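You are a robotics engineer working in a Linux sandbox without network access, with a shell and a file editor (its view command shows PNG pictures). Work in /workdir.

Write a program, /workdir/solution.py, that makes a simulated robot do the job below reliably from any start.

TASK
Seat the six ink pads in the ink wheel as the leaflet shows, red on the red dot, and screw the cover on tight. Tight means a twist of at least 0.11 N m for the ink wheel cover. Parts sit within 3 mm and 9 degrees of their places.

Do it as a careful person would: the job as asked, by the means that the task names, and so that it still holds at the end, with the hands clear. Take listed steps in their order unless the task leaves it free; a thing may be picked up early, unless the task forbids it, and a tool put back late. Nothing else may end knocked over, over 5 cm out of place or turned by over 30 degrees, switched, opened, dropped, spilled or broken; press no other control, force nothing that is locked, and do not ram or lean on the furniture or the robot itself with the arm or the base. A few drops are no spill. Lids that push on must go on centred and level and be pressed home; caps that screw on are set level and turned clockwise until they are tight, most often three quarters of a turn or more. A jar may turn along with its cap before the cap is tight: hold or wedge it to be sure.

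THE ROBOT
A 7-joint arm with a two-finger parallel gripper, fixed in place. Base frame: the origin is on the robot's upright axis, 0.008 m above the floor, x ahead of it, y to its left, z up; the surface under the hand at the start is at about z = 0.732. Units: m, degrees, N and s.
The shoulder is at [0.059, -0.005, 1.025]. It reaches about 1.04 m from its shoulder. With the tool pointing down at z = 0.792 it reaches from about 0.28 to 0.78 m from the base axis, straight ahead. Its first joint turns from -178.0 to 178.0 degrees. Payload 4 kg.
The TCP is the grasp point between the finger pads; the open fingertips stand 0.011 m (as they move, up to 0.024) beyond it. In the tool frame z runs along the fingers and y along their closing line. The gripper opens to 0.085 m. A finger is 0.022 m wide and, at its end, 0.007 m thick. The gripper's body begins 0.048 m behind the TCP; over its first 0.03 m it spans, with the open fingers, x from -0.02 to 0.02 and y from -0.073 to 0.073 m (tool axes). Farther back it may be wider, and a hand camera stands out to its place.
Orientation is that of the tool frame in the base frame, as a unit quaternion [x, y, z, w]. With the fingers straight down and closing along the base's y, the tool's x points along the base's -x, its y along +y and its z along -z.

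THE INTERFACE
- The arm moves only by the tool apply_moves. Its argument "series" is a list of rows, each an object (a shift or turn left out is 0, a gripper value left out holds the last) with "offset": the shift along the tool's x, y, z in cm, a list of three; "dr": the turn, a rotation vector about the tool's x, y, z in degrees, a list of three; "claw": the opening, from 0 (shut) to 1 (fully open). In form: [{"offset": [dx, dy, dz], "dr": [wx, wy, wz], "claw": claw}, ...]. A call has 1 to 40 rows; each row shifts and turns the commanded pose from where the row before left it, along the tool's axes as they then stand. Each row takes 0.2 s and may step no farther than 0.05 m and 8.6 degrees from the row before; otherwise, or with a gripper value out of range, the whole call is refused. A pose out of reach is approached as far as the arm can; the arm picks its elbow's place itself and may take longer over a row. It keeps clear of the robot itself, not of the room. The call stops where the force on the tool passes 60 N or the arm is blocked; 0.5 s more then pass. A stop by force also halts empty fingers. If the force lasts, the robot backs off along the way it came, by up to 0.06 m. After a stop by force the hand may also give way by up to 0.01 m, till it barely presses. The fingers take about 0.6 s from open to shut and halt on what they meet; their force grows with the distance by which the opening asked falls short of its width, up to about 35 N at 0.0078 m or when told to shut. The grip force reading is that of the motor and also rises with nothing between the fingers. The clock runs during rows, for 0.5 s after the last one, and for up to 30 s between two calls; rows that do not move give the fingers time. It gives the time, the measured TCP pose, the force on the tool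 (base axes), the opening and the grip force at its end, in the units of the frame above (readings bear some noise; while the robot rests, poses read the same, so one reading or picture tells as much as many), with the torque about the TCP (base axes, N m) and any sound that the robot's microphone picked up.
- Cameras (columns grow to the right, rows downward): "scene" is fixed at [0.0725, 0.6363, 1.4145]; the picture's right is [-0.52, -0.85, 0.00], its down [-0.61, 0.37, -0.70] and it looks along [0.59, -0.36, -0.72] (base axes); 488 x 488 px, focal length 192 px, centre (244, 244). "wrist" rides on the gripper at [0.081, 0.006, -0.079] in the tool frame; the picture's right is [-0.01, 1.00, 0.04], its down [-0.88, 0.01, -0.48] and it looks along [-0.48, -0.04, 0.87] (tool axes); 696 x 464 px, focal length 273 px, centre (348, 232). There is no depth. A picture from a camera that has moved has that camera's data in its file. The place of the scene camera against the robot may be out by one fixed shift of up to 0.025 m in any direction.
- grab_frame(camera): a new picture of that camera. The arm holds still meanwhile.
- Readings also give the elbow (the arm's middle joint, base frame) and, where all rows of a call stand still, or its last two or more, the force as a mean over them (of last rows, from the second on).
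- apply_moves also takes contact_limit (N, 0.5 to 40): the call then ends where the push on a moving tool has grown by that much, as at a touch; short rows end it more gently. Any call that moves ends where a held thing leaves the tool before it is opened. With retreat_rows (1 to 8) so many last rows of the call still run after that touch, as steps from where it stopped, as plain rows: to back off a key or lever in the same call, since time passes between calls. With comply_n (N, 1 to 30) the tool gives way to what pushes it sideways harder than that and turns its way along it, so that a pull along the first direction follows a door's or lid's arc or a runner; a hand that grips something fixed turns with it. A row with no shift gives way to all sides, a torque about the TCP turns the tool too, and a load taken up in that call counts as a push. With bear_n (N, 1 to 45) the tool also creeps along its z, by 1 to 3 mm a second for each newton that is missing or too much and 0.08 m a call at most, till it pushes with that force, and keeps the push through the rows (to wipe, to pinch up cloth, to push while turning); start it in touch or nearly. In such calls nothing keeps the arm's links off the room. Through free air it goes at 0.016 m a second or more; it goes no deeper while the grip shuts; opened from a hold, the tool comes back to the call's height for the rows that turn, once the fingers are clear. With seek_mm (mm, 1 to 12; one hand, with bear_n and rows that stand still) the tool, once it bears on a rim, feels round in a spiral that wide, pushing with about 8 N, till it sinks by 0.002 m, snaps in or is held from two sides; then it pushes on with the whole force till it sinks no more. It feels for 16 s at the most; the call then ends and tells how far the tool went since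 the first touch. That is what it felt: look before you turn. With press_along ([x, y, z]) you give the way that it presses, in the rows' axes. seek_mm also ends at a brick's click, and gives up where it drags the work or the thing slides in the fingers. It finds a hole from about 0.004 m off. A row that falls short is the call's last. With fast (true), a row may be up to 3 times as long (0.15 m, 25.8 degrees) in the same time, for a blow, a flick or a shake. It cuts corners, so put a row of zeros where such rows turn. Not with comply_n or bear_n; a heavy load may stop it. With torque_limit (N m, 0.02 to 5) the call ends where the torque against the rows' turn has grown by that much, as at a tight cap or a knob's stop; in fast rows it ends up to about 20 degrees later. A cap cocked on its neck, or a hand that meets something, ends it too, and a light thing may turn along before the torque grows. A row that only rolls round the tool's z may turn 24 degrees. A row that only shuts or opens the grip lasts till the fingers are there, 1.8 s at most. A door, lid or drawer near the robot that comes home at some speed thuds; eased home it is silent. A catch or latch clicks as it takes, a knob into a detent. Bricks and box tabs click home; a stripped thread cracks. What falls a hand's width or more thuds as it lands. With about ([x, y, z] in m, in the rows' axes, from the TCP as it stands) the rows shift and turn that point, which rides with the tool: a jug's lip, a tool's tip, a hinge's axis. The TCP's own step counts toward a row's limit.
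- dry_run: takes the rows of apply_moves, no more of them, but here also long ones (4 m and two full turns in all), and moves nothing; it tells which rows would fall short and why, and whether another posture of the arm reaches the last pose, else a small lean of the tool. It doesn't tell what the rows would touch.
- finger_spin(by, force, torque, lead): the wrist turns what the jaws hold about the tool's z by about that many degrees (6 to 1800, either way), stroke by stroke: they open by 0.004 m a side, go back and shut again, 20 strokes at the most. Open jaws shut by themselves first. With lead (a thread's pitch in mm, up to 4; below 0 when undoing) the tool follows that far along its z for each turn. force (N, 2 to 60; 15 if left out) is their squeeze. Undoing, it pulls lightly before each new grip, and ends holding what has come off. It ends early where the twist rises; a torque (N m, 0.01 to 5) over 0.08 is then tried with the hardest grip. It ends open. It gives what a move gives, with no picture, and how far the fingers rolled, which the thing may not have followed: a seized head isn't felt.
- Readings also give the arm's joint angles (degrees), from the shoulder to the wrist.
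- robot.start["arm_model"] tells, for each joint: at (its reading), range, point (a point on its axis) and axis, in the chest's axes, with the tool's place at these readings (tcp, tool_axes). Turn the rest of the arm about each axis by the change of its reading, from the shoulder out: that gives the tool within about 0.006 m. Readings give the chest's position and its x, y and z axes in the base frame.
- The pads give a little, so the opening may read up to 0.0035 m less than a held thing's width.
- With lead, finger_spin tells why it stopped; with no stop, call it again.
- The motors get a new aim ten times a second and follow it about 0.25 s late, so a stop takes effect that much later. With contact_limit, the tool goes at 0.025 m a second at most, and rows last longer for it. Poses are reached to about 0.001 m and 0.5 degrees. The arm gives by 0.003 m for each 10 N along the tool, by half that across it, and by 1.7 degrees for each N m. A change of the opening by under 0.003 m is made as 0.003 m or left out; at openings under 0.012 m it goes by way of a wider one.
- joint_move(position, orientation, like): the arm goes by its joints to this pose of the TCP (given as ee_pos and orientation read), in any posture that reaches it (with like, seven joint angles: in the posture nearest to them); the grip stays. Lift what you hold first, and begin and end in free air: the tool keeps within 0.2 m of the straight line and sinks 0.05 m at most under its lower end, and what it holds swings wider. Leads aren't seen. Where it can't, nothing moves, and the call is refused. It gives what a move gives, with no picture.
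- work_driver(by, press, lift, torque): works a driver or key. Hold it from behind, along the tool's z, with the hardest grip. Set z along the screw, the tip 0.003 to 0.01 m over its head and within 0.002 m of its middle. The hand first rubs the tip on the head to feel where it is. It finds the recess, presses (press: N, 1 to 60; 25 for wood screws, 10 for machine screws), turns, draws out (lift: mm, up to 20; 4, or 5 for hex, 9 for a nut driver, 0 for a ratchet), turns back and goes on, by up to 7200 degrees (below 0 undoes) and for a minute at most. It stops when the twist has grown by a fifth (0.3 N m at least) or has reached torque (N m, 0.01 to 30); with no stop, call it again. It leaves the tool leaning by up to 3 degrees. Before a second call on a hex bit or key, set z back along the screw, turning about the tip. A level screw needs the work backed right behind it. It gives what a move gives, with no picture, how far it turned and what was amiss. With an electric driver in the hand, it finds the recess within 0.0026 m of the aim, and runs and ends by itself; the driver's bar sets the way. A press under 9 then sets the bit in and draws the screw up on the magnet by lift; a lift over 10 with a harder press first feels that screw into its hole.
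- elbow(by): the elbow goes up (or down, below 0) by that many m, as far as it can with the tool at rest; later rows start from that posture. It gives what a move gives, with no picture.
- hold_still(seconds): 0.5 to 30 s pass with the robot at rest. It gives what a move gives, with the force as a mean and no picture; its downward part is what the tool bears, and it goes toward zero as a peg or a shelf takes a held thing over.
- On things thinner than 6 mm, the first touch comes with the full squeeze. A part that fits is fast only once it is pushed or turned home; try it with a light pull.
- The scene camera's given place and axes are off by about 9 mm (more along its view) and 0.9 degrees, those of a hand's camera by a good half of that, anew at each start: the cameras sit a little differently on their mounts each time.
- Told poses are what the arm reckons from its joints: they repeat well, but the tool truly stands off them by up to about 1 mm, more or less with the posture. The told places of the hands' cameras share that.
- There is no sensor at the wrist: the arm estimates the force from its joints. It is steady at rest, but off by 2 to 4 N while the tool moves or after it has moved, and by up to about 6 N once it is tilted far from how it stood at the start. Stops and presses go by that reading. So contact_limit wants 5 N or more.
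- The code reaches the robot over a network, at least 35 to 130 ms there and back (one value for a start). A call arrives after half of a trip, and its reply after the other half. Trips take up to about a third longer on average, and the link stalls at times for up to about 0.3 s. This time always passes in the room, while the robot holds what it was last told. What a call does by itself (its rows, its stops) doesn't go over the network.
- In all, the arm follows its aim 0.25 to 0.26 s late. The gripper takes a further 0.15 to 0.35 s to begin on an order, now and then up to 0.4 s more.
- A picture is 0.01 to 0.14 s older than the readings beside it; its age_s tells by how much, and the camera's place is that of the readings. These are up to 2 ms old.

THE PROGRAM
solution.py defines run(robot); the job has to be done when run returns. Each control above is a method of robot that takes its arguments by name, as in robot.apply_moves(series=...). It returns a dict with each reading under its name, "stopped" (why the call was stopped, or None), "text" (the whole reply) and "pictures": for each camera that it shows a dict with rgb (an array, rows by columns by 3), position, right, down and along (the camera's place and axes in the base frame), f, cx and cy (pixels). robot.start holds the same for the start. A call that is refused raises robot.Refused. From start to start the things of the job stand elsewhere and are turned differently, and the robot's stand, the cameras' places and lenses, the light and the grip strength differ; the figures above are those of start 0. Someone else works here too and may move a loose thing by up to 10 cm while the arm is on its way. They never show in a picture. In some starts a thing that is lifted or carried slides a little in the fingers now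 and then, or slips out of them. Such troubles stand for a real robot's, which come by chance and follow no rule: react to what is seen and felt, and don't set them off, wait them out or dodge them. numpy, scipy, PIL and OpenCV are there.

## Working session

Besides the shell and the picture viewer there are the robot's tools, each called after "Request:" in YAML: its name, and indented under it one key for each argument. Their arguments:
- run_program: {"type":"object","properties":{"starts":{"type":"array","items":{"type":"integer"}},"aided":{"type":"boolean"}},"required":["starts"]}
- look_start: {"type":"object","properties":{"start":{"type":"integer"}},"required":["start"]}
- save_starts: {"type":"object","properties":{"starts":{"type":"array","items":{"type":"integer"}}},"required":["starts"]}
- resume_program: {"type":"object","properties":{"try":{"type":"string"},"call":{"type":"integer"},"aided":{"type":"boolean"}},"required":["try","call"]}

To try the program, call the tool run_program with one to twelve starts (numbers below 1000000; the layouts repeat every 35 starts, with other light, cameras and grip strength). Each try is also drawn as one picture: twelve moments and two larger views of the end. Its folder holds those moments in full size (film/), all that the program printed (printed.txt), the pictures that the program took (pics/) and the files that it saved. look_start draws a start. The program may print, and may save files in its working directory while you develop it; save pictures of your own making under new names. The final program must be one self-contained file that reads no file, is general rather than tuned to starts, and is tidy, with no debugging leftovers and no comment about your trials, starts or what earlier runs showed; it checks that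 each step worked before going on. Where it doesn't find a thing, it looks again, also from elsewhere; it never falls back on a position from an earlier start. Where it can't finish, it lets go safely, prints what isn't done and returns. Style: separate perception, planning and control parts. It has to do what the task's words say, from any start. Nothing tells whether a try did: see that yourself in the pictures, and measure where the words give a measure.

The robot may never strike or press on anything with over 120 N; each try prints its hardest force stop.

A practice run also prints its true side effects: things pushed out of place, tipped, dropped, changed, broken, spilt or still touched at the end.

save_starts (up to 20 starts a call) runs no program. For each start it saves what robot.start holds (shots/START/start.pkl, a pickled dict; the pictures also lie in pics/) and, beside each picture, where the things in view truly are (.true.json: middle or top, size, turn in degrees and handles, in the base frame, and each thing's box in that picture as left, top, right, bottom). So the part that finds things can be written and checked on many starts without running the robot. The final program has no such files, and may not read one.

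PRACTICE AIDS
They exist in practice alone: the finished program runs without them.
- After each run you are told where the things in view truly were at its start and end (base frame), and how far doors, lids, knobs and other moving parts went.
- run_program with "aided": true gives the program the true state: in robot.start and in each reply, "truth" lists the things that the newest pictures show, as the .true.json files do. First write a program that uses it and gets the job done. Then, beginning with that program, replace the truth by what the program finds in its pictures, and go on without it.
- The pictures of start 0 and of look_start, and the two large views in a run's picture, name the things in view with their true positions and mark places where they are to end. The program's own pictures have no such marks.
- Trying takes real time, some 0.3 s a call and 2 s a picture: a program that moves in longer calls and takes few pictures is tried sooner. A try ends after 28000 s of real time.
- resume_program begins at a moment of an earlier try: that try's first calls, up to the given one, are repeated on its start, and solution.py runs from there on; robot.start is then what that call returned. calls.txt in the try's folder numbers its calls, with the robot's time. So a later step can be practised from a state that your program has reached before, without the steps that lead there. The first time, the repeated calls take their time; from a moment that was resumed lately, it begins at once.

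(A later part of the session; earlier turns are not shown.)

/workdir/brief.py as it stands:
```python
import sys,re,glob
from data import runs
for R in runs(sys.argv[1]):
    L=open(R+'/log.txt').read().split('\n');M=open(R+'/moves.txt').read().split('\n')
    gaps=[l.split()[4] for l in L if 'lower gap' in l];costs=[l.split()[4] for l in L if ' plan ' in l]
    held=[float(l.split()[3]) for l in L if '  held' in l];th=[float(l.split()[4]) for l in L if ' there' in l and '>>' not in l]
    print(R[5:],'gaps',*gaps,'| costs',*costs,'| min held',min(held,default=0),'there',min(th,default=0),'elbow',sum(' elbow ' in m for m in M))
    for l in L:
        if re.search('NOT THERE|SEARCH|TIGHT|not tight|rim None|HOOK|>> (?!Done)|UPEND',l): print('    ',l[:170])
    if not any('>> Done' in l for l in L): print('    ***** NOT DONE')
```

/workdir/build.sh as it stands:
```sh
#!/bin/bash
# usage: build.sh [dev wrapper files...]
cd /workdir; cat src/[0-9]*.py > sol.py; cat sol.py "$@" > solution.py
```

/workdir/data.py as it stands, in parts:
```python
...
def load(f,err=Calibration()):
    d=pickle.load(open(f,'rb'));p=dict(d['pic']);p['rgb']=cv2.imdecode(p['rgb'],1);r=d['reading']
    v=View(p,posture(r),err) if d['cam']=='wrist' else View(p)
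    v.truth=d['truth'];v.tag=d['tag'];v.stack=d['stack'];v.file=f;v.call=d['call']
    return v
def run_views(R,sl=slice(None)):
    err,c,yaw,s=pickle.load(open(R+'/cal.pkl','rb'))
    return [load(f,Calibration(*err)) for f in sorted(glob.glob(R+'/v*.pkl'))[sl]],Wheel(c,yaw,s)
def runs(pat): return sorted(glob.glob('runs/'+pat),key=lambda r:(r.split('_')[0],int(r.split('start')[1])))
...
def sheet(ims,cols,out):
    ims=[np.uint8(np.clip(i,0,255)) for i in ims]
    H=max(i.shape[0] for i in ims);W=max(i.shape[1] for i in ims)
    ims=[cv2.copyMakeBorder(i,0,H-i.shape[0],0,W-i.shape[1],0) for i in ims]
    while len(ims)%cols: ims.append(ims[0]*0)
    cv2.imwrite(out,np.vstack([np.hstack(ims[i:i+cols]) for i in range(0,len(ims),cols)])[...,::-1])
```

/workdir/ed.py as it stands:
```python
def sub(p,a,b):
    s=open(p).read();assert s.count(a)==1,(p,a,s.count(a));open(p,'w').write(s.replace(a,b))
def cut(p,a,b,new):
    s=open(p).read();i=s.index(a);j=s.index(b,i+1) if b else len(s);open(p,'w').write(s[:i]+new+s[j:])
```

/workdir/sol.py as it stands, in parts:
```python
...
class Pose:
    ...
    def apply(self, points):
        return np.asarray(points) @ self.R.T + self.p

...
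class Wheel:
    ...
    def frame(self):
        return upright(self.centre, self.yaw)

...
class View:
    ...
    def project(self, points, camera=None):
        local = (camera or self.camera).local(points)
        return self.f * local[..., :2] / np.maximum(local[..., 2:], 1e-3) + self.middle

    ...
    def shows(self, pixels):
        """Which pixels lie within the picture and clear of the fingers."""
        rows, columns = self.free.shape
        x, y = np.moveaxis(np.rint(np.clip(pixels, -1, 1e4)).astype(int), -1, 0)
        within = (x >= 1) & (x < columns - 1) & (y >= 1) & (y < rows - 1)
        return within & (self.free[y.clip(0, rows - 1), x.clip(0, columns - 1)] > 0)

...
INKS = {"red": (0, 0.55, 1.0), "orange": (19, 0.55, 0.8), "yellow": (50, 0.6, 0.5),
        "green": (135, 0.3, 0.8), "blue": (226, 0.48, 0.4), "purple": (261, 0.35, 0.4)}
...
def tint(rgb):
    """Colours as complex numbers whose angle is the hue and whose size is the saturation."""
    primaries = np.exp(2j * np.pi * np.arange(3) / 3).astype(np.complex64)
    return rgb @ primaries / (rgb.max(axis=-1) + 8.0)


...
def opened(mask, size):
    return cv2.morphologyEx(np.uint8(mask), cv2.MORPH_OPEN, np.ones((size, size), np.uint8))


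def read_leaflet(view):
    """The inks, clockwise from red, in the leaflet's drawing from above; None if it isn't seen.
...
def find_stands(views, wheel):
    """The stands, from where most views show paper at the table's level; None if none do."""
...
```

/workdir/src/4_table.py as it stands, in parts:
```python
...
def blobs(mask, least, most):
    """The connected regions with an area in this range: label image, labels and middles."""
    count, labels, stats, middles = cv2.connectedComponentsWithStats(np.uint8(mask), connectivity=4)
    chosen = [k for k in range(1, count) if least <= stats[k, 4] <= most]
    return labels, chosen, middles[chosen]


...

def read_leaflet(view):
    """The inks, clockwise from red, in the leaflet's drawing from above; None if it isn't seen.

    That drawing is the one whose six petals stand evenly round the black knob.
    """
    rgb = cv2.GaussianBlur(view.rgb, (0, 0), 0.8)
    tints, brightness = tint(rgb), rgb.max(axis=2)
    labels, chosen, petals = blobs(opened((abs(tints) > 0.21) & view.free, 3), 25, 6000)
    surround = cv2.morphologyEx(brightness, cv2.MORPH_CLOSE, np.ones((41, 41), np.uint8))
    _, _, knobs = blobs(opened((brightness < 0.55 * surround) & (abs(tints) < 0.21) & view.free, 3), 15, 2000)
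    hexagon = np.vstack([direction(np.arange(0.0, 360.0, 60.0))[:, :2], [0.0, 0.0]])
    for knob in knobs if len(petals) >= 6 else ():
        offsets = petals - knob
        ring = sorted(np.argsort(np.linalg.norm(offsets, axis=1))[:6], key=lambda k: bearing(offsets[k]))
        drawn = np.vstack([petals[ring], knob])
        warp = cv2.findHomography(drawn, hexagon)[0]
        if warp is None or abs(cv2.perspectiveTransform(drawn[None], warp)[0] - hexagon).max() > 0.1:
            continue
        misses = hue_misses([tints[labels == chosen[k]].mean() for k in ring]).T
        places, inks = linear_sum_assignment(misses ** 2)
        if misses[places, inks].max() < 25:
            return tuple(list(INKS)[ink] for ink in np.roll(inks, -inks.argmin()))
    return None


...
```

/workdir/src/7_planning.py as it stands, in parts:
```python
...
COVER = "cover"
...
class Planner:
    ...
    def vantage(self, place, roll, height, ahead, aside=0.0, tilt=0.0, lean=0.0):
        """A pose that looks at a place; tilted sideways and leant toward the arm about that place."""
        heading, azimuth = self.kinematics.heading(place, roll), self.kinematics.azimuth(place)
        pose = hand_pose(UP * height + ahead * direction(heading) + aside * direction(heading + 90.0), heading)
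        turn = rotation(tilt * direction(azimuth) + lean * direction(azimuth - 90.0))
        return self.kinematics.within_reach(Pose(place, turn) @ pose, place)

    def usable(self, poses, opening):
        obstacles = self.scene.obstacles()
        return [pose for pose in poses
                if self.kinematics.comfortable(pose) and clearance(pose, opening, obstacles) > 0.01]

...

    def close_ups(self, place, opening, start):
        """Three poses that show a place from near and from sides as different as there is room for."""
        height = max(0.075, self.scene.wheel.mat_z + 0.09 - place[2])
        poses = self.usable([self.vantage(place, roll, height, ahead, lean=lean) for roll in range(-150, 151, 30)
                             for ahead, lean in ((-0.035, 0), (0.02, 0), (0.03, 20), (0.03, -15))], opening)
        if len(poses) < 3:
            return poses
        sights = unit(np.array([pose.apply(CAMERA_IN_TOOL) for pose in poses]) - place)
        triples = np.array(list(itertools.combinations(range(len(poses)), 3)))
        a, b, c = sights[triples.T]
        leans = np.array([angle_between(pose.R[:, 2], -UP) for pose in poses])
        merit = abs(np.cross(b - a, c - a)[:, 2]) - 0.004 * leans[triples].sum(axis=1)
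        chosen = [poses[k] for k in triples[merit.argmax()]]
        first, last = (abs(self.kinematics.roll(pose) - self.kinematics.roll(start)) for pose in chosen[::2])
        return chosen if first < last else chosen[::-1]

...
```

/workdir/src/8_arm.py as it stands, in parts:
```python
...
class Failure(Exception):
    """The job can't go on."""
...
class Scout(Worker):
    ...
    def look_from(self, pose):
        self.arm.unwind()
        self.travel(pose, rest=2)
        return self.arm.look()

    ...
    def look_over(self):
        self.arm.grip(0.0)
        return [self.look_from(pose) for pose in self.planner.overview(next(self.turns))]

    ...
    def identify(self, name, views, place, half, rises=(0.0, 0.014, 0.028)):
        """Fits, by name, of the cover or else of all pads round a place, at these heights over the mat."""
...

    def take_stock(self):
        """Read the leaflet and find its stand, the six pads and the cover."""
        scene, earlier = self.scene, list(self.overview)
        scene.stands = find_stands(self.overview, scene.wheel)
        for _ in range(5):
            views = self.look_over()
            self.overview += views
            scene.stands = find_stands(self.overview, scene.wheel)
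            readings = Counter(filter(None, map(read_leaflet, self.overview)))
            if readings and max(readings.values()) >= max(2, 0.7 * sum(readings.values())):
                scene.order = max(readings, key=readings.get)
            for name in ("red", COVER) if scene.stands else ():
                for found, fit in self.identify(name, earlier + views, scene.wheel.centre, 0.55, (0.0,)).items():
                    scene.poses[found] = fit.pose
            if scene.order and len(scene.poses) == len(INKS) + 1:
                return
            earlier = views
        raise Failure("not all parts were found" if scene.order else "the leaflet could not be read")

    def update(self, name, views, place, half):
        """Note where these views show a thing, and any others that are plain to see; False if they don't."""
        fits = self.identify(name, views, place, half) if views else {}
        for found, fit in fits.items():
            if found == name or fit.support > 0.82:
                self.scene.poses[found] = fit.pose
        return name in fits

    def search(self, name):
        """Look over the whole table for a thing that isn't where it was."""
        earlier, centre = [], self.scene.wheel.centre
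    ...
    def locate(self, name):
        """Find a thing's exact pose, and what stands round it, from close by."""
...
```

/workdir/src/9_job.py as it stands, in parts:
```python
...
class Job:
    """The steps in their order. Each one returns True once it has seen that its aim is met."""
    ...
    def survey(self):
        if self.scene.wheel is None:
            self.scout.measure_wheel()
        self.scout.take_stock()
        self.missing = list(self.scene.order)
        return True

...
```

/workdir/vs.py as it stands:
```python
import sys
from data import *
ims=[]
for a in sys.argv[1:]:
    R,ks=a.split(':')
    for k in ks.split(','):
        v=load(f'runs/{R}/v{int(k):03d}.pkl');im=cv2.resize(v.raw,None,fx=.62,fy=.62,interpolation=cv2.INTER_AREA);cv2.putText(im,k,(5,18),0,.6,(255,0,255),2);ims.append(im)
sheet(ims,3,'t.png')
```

```bash
cd /workdir; python brief.py '025*' | cut -c1-150 | grep -v "TIGHT\|not tight"; cat > t.py <<'EOF'
from data import *
V,w=run_views('runs/025_start83',slice(3,18))
ims=[]
print(pickle.load(open('runs/025_start83/cal.pkl','rb'))[0][1])
for v in [V[0],V[3],V[11]]:
    rgb = cv2.GaussianBlur(v.rgb, (0, 0), 0.8);t=tint(rgb);b=rgb.max(2)
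    sur = cv2.morphologyEx(b, cv2.MORPH_CLOSE, np.ones((41, 41), np.uint8))
    m=np.dstack([opened((abs(t)>.21)&v.free,3)*255,opened((b<.55*sur)&(abs(t)<.21)&v.free,3)*255,0*b])
    ims+=[v.rgb[:232,100:600],m[:232,100:600]]
sheet(ims,2,'t.png')
EOF
python t.py
```

```text
025_start76 gaps -0.3 0.4 0.2 2.2 0.7 -0.0 -0.3 | costs 0.0 0.0 0.0 0.2 1.8 0.1 0.5 | min held 0.68 there 0.64 elbow 1
025_start81 gaps -0.0 4.4 0.3 1.9 -0.2 0.3 0.1 | costs 0.0 1.2 0.0 0.0 0.0 0.9 0.0 | min held 0.75 there 0.62 elbow 4
     159 v56 SEARCH blue
025_start82 gaps -0.3 0.4 0.1 3.7 0.3 0.4 -0.1 | costs 0.0 0.0 0.1 0.0 0.0 0.1 0.5 | min held 0.72 there 0.67 elbow 1
025_start83 gaps | costs | min held 0 there 0 elbow 3
     103 v45 >> Stopped: the leaflet could not be read. Not done: seating the red pad, seating the orange pad, seating the yellow pad, seating the gre
    ***** NOT DONE
025_start84 gaps 1.2 0.8 0.8 -0.0 0.9 0.8 3.1 0.8 | costs 0.7 1.2 0.0 0.6 0.0 0.0 0.0 0.2 | min held 0.69 there 0.59 elbow 0
025_start85 gaps 0.9 0.2 0.4 0.9 0.2 0.3 0.0 | costs 1.8 0.0 0.0 0.0 0.0 0.0 0.8 | min held 0.69 there 0.5 elbow 2
025_start86 gaps 1.5 0.7 1.2 0.6 -0.2 0.2 0.3 | costs 0.0 0.0 0.0 0.0 0.0 0.0 0.0 | min held 0.69 there 0.66 elbow 2
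025_start87 gaps -0.0 -0.2 0.1 0.1 0.8 0.7 1.7 | costs 1.7 0.0 0.5 0.0 0.0 1.3 1.2 | min held 0.63 there 0.62 elbow 0
025_start88 gaps 0.3 0.3 1.1 0.3 0.6 0.9 1.1 | costs 0.0 0.0 0.2 0.1 0.0 0.2 0.0 | min held 0.7 there 0.62 elbow 3
025_start89 gaps 0.4 1.6 -0.9 0.4 -0.5 -0.4 1.4 | costs 0.0 1.8 0.0 0.5 0.0 0.0 0.2 | min held 0.63 there 0.52 elbow 1
025_start90 gaps 0.4 0.7 1.1 0.9 0.5 0.4 1.1 | costs 2.1 0.0 0.0 0.0 0.0 0.0 0.3 0.0 0.2 | min held 0.75 there 0.61 elbow 2
     139 v50  NOT THERE blue 0.00 [-0. -0. -0.  0. -0.  0.]
     139 v50 >> Trying again to seat the blue pad: the blue pad is not where it was.
     161 v59 SEARCH blue
     223 v78 >> Trying again to seat the green pad: stopped in row 10: the held thing left the tool; the commanded pose is now the measured one.
025_start91 gaps -0.4 3.7 0.5 1.1 1.0 0.2 0.3 | costs 0.1 0.0 0.0 0.0 0.8 0.1 1.2 | min held 0.71 there 0.61 elbow 1
(np.float64(1.0), np.float64(1.1141657638136513), np.float64(1.219601885506588))
```

View /workdir/t.png

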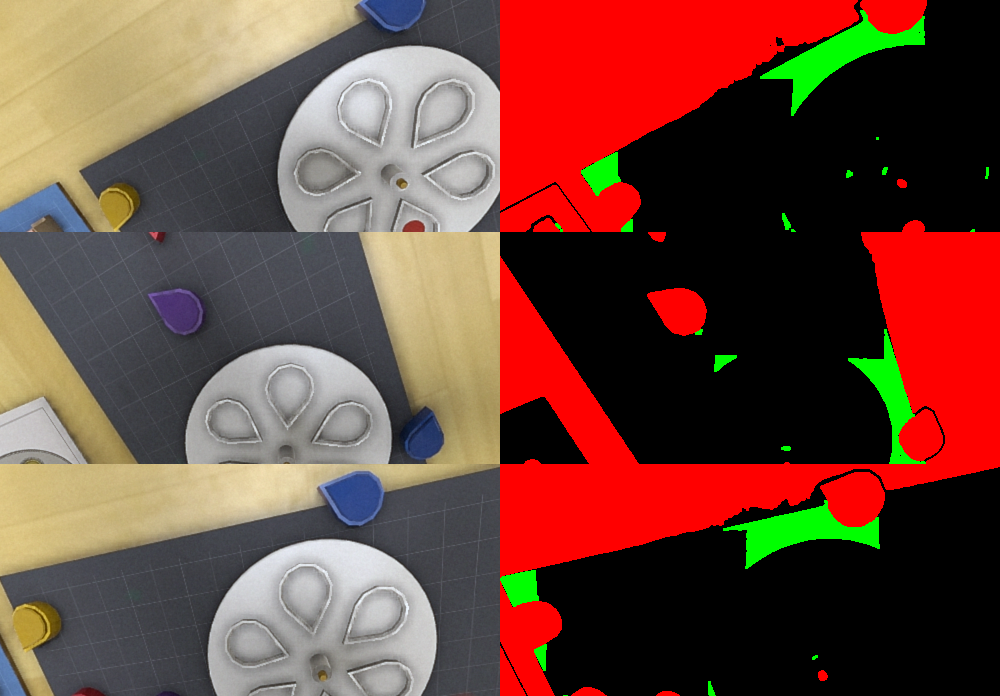

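```bash
cd /workdir && cat > t.py <<'EOF'
from data import *
V,w=run_views('runs/025_start83',slice(3,26))
st=find_stands(V,w);c=st.frame.apply((st.front[90]+.05,0,.09))
ims=[]
for v in V:
    px=v.project(c)
    if not v.shows(px): continue
    rgb = cv2.GaussianBlur(v.rgb, (0, 0), 0.8);t=tint(rgb);b=rgb.max(2)
    sur = cv2.morphologyEx(b, cv2.MORPH_CLOSE, np.ones((41, 41), np.uint8))
    m=np.dstack([opened((abs(t)>.21)&v.free,3)*255,opened((b<.55*sur)&(abs(t)<.21)&v.free,3)*255,0*b])
    print(v.file[-7:-4],px,read_leaflet(v))
    ims.append(np.vstack([cv2.getRectSubPix(np.uint8(i),(220,220),tuple(map(float,px))) for i in (v.rgb,m)]))
sheet(ims[:10],5,'t.png')
EOF
python t.py
```

```text
003 [577.208 438.705] None
006 [127.031 344.423] ('red', 'orange', 'yellow', 'blue', 'green', 'purple')
```

```bash
cd /workdir && cat > t.py <<'EOF'
from data import *
V,w=run_views('runs/025_start83',slice(3,46))
print([(v.file[-6:-4],''.join(k[0] for k in r)) for v in V for r in [read_leaflet(v)] if r])
ims=[cv2.putText(cv2.resize(np.uint8(v.rgb),None,fx=.36,fy=.36,interpolation=cv2.INTER_AREA),v.file[-6:-4],(5,18),0,.6,(255,0,255),2) for v in V[:23]]
sheet(ims,5,'t.png')
EOF
python t.py; cat > t1.py <<'EOF'
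from data import *
for R in runs('02[45]*')+runs('019*'):
    try: V,w=run_views(R,slice(3,18))
    except Exception: continue
    print(R[5:].replace('_start',':'),[v.file[-6:-4] for v in V if v.posture and read_leaflet(v)].__len__(),len(set(filter(None,map(read_leaflet,V)))),end=' | ')
EOF
python t1.py
```

```text
[('06', 'roybgp')]
024:38 2 1 | 024:70 3 1 | 024:71 3 1 | 024:72 4 1 | 024:73 2 1 | 024:74 2 1 | 024:75 3 1 | 024:76 3 1 | 024:77 3 1 | 024:78 3 1 | 024:79 3 1 | 024:80 3 1 | 025:76 3 1 | 025:81 3 1 | 025:82 3 1 | 025:83 1 1 | 025:84 3 1 | 025:85 2 1 | 025:86 3 1 | 025:87 3 1 | 025:88 2 1 | 025:89 2 1 | 025:90 1 1 | 025:91 3 1 | 019:35 3 1 | 019:36 3 1 | 019:38 2 1 | 019:39 2 1 | 019:40 3 1 | 019:41 3 1 | 019:42 2 1 | 019:52 3 1 | 019:65 3 1 | 019:68 2 1 | 019:69 3 1 | 
```

View /workdir/t.png

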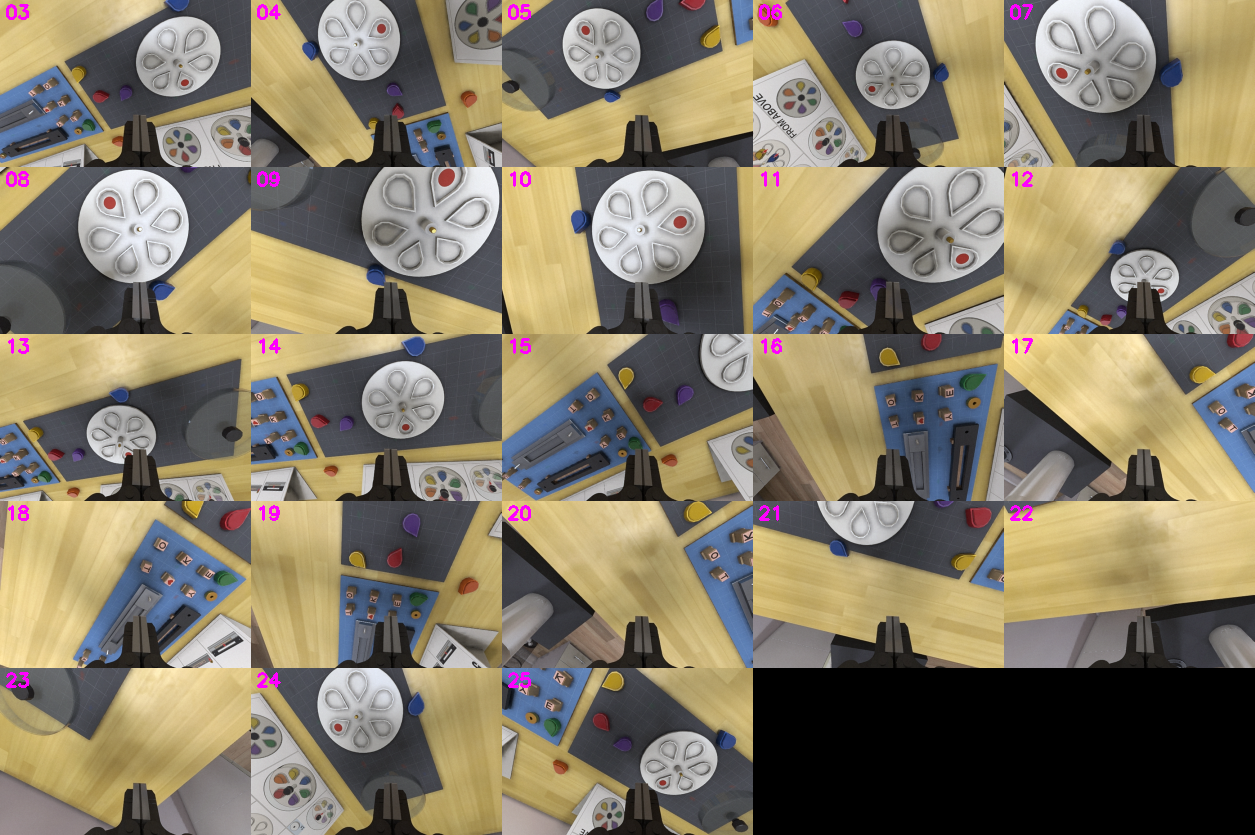

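```bash
cd /workdir && cat > t.py <<'EOF'
from data import *
V,w=run_views('runs/025_start83',slice(0,26))
ims=[]
for k,px in ((3,(505,395)),(4,(640,65)),(6,(125,270)),(24,(130,330)),(25,(310,385))):
    v=V[k]
    rgb = cv2.GaussianBlur(v.rgb, (0, 0), 0.8);t=tint(rgb);b=rgb.max(2)
    sur = cv2.morphologyEx(b, cv2.MORPH_CLOSE, np.ones((41, 41), np.uint8))
    m=np.dstack([opened((abs(t)>.21)&v.free,3)*255,opened((b<.55*sur)&(abs(t)<.21)&v.free,3)*255,0*b])
    ims.append(np.vstack([cv2.getRectSubPix(np.uint8(i),(200,200),tuple(map(float,px))) for i in (v.rgb,m)]))
sheet(ims,5,'t.png')
EOF
python t.py
```

```text
(no output)
```

View /workdir/t.png

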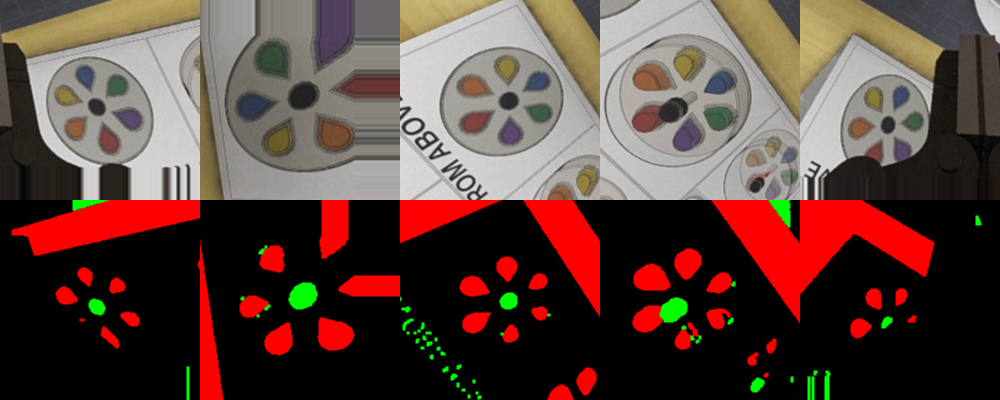

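```bash
cd /workdir && python - <<'EOF'
from ed import *
cut('src/4_table.py','def read_leaflet(','    hexagon = ','''def read_leaflet(view):
    """The inks, clockwise from red, in the leaflet's drawing from above; None if it isn't seen."""
    return next(filter(None, (read_petals(view, saturation) for saturation in (0.17, 0.22, 0.12))), None)


def read_petals(view, saturation):
    """The inks of six petals, more saturated than this, that stand evenly round a black knob."""
    rgb = cv2.GaussianBlur(view.rgb, (0, 0), 0.8)
    tints, brightness = tint(rgb), rgb.max(axis=2)
    labels, chosen, petals = blobs(opened((abs(tints) > saturation) & view.free, 3), 25, 6000)
    surround = cv2.morphologyEx(brightness, cv2.MORPH_CLOSE, np.ones((41, 41), np.uint8))
    _, _, knobs = blobs(opened((brightness < 0.55 * surround) & (abs(tints) < saturation) & view.free, 3), 15, 2000)
''')
sub('src/7_planning.py','''    def close_ups(self''','''    def facing_leaflet(self):
        """Poses that face the lower part of the stand behind the wheel, from both sides and from near and far."""
        stands = self.scene.stands
        foot = stands.front[abs(stands.STRIPS) < 0.15].min()
        return self.usable([self.vantage(stands.frame.apply((foot + 0.04, across, 0.06)), roll, height, ahead, lean=lean)
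                            for height, ahead, lean in ((0.14, 0.03, 35), (0.2, 0.08, 25))
                            for roll in (100, -100) for across in (-0.12, -0.04, 0.04)], 0.0)

    def close_ups(self''')
cut('src/8_arm.py','    def take_stock(self):','    def update(self','''    def take_stock(self):
        """Find the leaflet's stand, the six pads and the cover."""
        scene, earlier = self.scene, list(self.overview)
        scene.stands = find_stands(self.overview, scene.wheel)
        for _ in range(5):
            views = self.look_over()
            self.overview += views
            scene.stands = find_stands(self.overview, scene.wheel)
            for name in ("red", COVER) if scene.stands else ():
                for found, fit in self.identify(name, earlier + views, scene.wheel.centre, 0.55, (0.0,)).items():
                    scene.poses[found] = fit.pose
            if len(scene.poses) == len(INKS) + 1:
                return
            earlier = views
        raise Failure("not all parts were found")

    def read_order(self):
        """The leaflet's order of the inks; it is looked at from more sides till three readings agree."""
        readings = Counter(filter(None, map(read_leaflet, self.overview)))
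        for pose in self.planner.facing_leaflet():
            if max(readings.values(), default=0) >= 3:
                break
            readings.update(filter(None, [read_leaflet(self.look_from(pose))]))
        for order, count in readings.items():
            if count > 0.6 * sum(readings.values()):
                return order
        raise Failure("the leaflet could not be read")

''')
sub('src/9_job.py','''        self.missing = list(self.scene.order)
''','''        self.scene.order = self.scout.read_order()
        self.missing = list(self.scene.order)
''')
EOF
awk 'length>120{print FILENAME": "FNR": "length}' src/*.py
cat > dev/survey.py <<'EOF'
def _survey_only():
    def close(s):
        sc=s.scout
        a=[''.join(k[0] for k in r) for r in map(read_leaflet,sc.overview) if r]
        P=sc.planner.facing_leaflet()
        b=[''.join(k[0] for k in r) if r else '-' for r in (read_leaflet(sc.look_from(p)) for p in P)]
        print('LEAF',len(a),set(a),*b)
        for n in list(s.scene.order)+[COVER]: sc.locate(n)
        return True
    Job.close_wheel=close
_survey_only()
EOF
./build.sh dev/rec.py dev/survey.py dev/trace.py; python t1.py; echo
```

```text
src/7_planning.py: 200: 121
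024:38 2 1 | 024:70 3 1 | 024:71 3 1 | 024:72 4 1 | 024:73 2 1 | 024:74 2 1 | 024:75 3 1 | 024:76 3 1 | 024:77 3 1 | 024:78 3 1 | 024:79 3 1 | 024:80 3 1 | 025:76 3 1 | 025:81 3 1 | 025:82 3 1 | 025:83 2 1 | 025:84 3 1 | 025:85 2 1 | 025:86 3 1 | 025:87 3 1 | 025:88 2 1 | 025:89 2 1 | 025:90 1 1 | 025:91 3 1 | 019:35 3 1 | 019:36 3 1 | 019:38 2 1 | 019:39 2 1 | 019:40 3 1 | 019:41 3 1 | 019:42 2 1 | 019:52 3 1 | 019:65 3 1 | 019:68 2 1 | 019:69 3 1 | 
```

```bash
cd /workdir && python - <<'EOF'
from ed import *
cut('src/7_planning.py','''        return self.usable([self.vantage(stands.frame''','    def close_ups(','''        places = stands.frame.apply([(foot + 0.04, across, 0.06) for across in (-0.12, -0.04, 0.04)])
        return self.usable([self.vantage(place, roll, height, ahead, lean=lean)
                            for height, ahead, lean in ((0.14, 0.03, 35), (0.2, 0.08, 25))
                            for roll in (100, -100) for place in places], 0.0)

''')
EOF
./build.sh dev/rec.py dev/survey.py dev/trace.py; python -c "import solution"
```

```text
(no output)
```

Request:
run_program:
  starts: [83,90,117,121]
  aided: true

```text
start 83: the program ran to its end; ended at 218 s after 127 calls; force stops 0; side effects: none; picture: runs/026_start83/film.png
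truly, at the start (base frame, m): ink wheel base middle [0.609, 0.132, 0.771], turned -92.0 degrees; petal ink pad middle [0.598, -0.077, 0.759], turned 156.0 degrees; petal ink pad middle [0.774, -0.137, 0.752], turned -30.0 degrees; petal ink pad middle [0.517, -0.089, 0.759], turned 46.0 degrees; petal ink pad middle [0.5, 0.176, 0.759], turned -33.0 degrees; petal ink pad middle [0.666, -0.177, 0.759], turned 110.0 degrees; petal ink pad middle [0.622, -0.015, 0.759], turned 31.0 degrees; ink wheel cover middle [0.664, 0.373, 0.773], turned -17.0 degrees; project board middle [0.624, 0.146, 0.745], turned -96.0 degrees
truly, at the end (base frame, m): ink wheel base middle [0.609, 0.132, 0.771], turned -92.0 degrees; petal ink pad middle [0.598, -0.077, 0.759], turned 156.0 degrees; petal ink pad middle [0.774, -0.137, 0.752], turned -30.0 degrees; petal ink pad middle [0.517, -0.089, 0.759], turned 46.0 degrees; petal ink pad middle [0.5, 0.176, 0.759], turned -33.0 degrees; petal ink pad middle [0.666, -0.177, 0.759], turned 110.0 degrees; petal ink pad middle [0.622, -0.015, 0.759], turned 31.0 degrees; ink wheel cover middle [0.664, 0.373, 0.773], turned -17.0 degrees; project board middle [0.624, 0.146, 0.745], turned -96.0 degrees; ink wheel leaflet middle [0.898, 0.153, 0.865], turned -100.0 degrees
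LEAF 1 {'roybgp'} - roybgp roybgp roybgp roybgp - - roybgp roybgp roybgp roybgp -
Done: clockwise from the red dot sit red, orange, yellow, blue, green, purple, and the cover is tight.

start 90: the program ran to its end; ended at 226 s after 135 calls; force stops 0; side effects: none; picture: runs/026_start90/film.png
truly, at the start (base frame, m): ink wheel base middle [0.582, 0.257, 0.769], turned -110.0 degrees; petal ink pad middle [0.727, 0.139, 0.757], turned 100.0 degrees; petal ink pad middle [0.719, 0.192, 0.757], turned 164.0 degrees; petal ink pad middle [0.366, 0.071, 0.75], turned -136.0 degrees; petal ink pad middle [0.409, 0.252, 0.75], turned 153.0 degrees; petal ink pad middle [0.599, 0.064, 0.757], turned 179.0 degrees; petal ink pad middle [0.695, -0.036, 0.757], turned 114.0 degrees; ink wheel cover middle [0.63, 0.439, 0.771], turned -98.0 degrees; project board middle [0.602, 0.277, 0.743], turned -91.0 degrees
truly, at the end (base frame, m): ink wheel base middle [0.582, 0.257, 0.769], turned -110.0 degrees; petal ink pad middle [0.727, 0.139, 0.757], turned 100.0 degrees; petal ink pad middle [0.719, 0.192, 0.757], turned 164.0 degrees; petal ink pad middle [0.366, 0.071, 0.75], turned -136.0 degrees; petal ink pad middle [0.409, 0.252, 0.75], turned 153.0 degrees; petal ink pad middle [0.599, 0.064, 0.757], turned 179.0 degrees; petal ink pad middle [0.695, -0.036, 0.757], turned 114.0 degrees; ink wheel cover middle [0.63, 0.439, 0.771], turned -98.0 degrees; project board middle [0.602, 0.277, 0.743], turned -91.0 degrees; ink wheel leaflet middle [0.874, 0.146, 0.863], turned -88.0 degrees
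LEAF 1 {'roybpg'} - - - - - - roybpg roybpg roybpg - - -
Done: clockwise from the red dot sit red, orange, yellow, blue, purple, green, and the cover is tight.

start 117: the program ran to its end; ended at 218 s after 116 calls; force stops 0; side effects: none; picture: runs/026_start117/film.png
truly, at the start (base frame, m): ink wheel base middle [0.282, -0.59, 0.773], turned 180.0 degrees; petal ink pad middle [0.062, -0.517, 0.762], turned 64.0 degrees; petal ink pad middle [0.17, -0.689, 0.762], turned 83.0 degrees; petal ink pad middle [0.129, -0.54, 0.762], turned 158.0 degrees; petal ink pad middle [0.026, -0.627, 0.762], turned 3.0 degrees; petal ink pad middle [0.158, -0.471, 0.762], turned 15.0 degrees; petal ink pad middle [0.055, -0.561, 0.762], turned 143.0 degrees; ink wheel cover middle [0.532, -0.578, 0.775], turned 160.0 degrees; letter t block middle [-0.068, -0.471, 0.768], turned -174.0 degrees; letter o block middle [-0.015, -0.473, 0.768], turned -179.0 degrees; heart block middle [-0.071, -0.529, 0.768], turned 174.0 degrees; letter k block middle [-0.017, -0.531, 0.768], turned 170.0 degrees; letter y block middle [-0.073, -0.587, 0.768], turned -177.0 degrees; letter e block middle [-0.02, -0.589, 0.768], turned 179.0 degrees; type holder middle [-0.249, -0.511, 0.77], turned 177.0 degrees; thumb nut middle [-0.062, -0.649, 0.759], turned -3.0 degrees
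truly, at the end (base frame, m): ink wheel base middle [0.282, -0.59, 0.773], turned 180.0 degrees; petal ink pad middle [0.062, -0.517, 0.762], turned 64.0 degrees; ink wheel cover middle [0.532, -0.578, 0.775], turned 160.0 degrees; project board middle [0.308, -0.581, 0.749], turned 177.0 degrees; ink wheel leaflet middle [0.295, -0.849, 0.888], turned 177.0 degrees
LEAF 3 {'roygpb'} roygpb roygpb - roygpb roygpb - roygpb roygpb roygpb roygpb - -
Done: clockwise from the red dot sit red, orange, yellow, green, purple, blue, and the cover is tight.

start 121: the program ran to its end; ended at 209 s after 118 calls; force stops 0; side effects: none; picture: runs/026_start121/film.png
truly, at the start (base frame, m): ink wheel base middle [0.193, -0.569, 0.776], turned -166.0 degrees; petal ink pad middle [-0.074, -0.654, 0.763], turned 168.0 degrees; petal ink pad middle [-0.01, -0.682, 0.763], turned 144.0 degrees; petal ink pad middle [-0.052, -0.551, 0.763], turned -29.0 degrees; petal ink pad middle [0.082, -0.666, 0.763], turned -15.0 degrees; petal ink pad middle [0.092, -0.454, 0.763], turned 81.0 degrees; petal ink pad middle [0.043, -0.511, 0.763], turned -86.0 degrees; ink wheel cover middle [0.383, -0.566, 0.777], turned -159.0 degrees; letter t block middle [-0.226, -0.463, 0.768], turned -173.0 degrees; letter o block middle [-0.173, -0.464, 0.768], turned -178.0 degrees; heart block middle [-0.227, -0.521, 0.768], turned 175.0 degrees; letter k block middle [-0.175, -0.522, 0.768], turned 171.0 degrees; letter y block middle [-0.229, -0.578, 0.768], turned -176.0 degrees; letter e block middle [-0.176, -0.579, 0.768], turned -180.0 degrees; type holder middle [-0.405, -0.506, 0.77], turned 178.0 degrees; project board middle [-0.406, -0.549, 0.749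], turned 178.0 degrees
truly, at the end (base frame, m): ink wheel base middle [0.193, -0.569, 0.776], turned -166.0 degrees; petal ink pad middle [-0.074, -0.654, 0.763], turned 168.0 degrees; petal ink pad middle [-0.01, -0.682, 0.763], turned 144.0 degrees; petal ink pad middle [-0.052, -0.551, 0.763], turned -29.0 degrees; petal ink pad middle [0.082, -0.666, 0.763], turned -15.0 degrees; petal ink pad middle [0.092, -0.454, 0.763], turned 81.0 degrees; petal ink pad middle [0.043, -0.511, 0.763], turned -86.0 degrees; ink wheel cover middle [0.383, -0.566, 0.777], turned -159.0 degrees; project board middle [0.18, -0.577, 0.749], turned 175.0 degrees; ink wheel leaflet middle [0.169, -0.834, 0.869], turned 177.0 degrees
LEAF 3 {'roypgb'} roypgb roypgb - roypgb - - roypgb roypgb roypgb roypgb - -
Done: clockwise from the red dot sit red, orange, yellow, purple, green, blue, and the cover is tight.
```

```bash
cd /workdir && grep "PIC" runs/026_start90/moves.txt | grep -c read_order; k=$(grep "PIC" runs/026_start90/moves.txt | grep -m1 "<close" | awk '{print $3}'); python vs.py 026_start90:$k,$((k+3)),$((k+6)),$((k+7)),$((k+9)),$((k+10)); grep -h "locate" runs/026_start*/log.txt | sed 's/.*ERR//' | cut -c1-30 | tr '\n' ' '
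```

```text
8
 [-0.3  0.2 -0.1] yaw -0 true   [ 0.3  0.3 -0. ] yaw -0 true   [ 0.4  0.3 -0. ] yaw 1 true t  [ 0.3  0.6 -0.1] yaw -1 true   [-0.3  0.7 -0. ] yaw 1 true t  [ 0.   0.7 -0. ] yaw 0 true t  [-0.5  0.3 -0.6] yaw 160 true  [-1.   0.2  0.3] yaw -0 true   [-0.2  0.4  0.3] yaw -0 true   [-1.1  0.6  0.3] yaw 0 true t  [-1.4  0.1  0.3] yaw 0 true t  [-0.5 -0.2  0.3] yaw 1 true t  [-0.8  1.   0.3] yaw -0 true   [-1.   0.   0.3] yaw -159 tru  [-0.3 -0.1 -0.8] yaw 0 true t  [-0.7 -0.9 -0.3] yaw 0 true t  [-0.4 -0.3 -0.8] yaw -0 true   [ 0.  -0.2 -0.8] yaw -1 true   [-0.  -0.  -0.8] yaw -0 true   [-0.3 -0.1 -0.8] yaw 1 true t  [ 0.3 -0.7 -0.7] yaw -17 true  [-1.1 -0.9 -0.2] yaw -0 true   [-0.8  0.  -0.2] yaw 0 true t  [-0.2 -0.2  0.3] yaw 0 true t  [-1.3 -0.9  0.3] yaw -0 true   [-0.7 -0.7 -0.2] yaw 0 true t  [-0.3 -0.4 -0.2] yaw -1 true   [ 0.  -0.4 -0.5] yaw -98 true 
```

View /workdir/t.png

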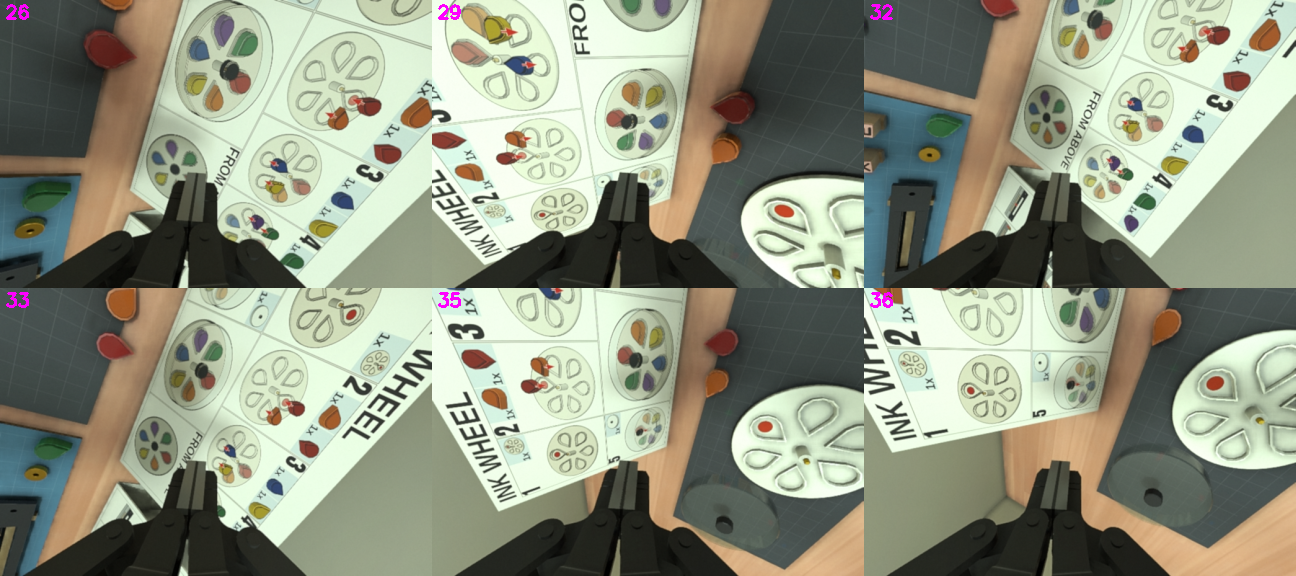

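```bash
cd /workdir && python - <<'EOF'
from ed import *
sub('src/7_planning.py','for across in (-0.12, -0.04, 0.04)]','for across in (-0.1, -0.2, 0.0, 0.1)]')
sub('src/7_planning.py','((0.14, 0.03, 35), (0.2, 0.08, 25))','((0.2, 0.08, 25), (0.14, 0.03, 35))')
EOF
./build.sh dev/rec.py dev/trace.py; python -c "import solution" && cp sol.py versions/v027.py
```

```text
(no output)
```

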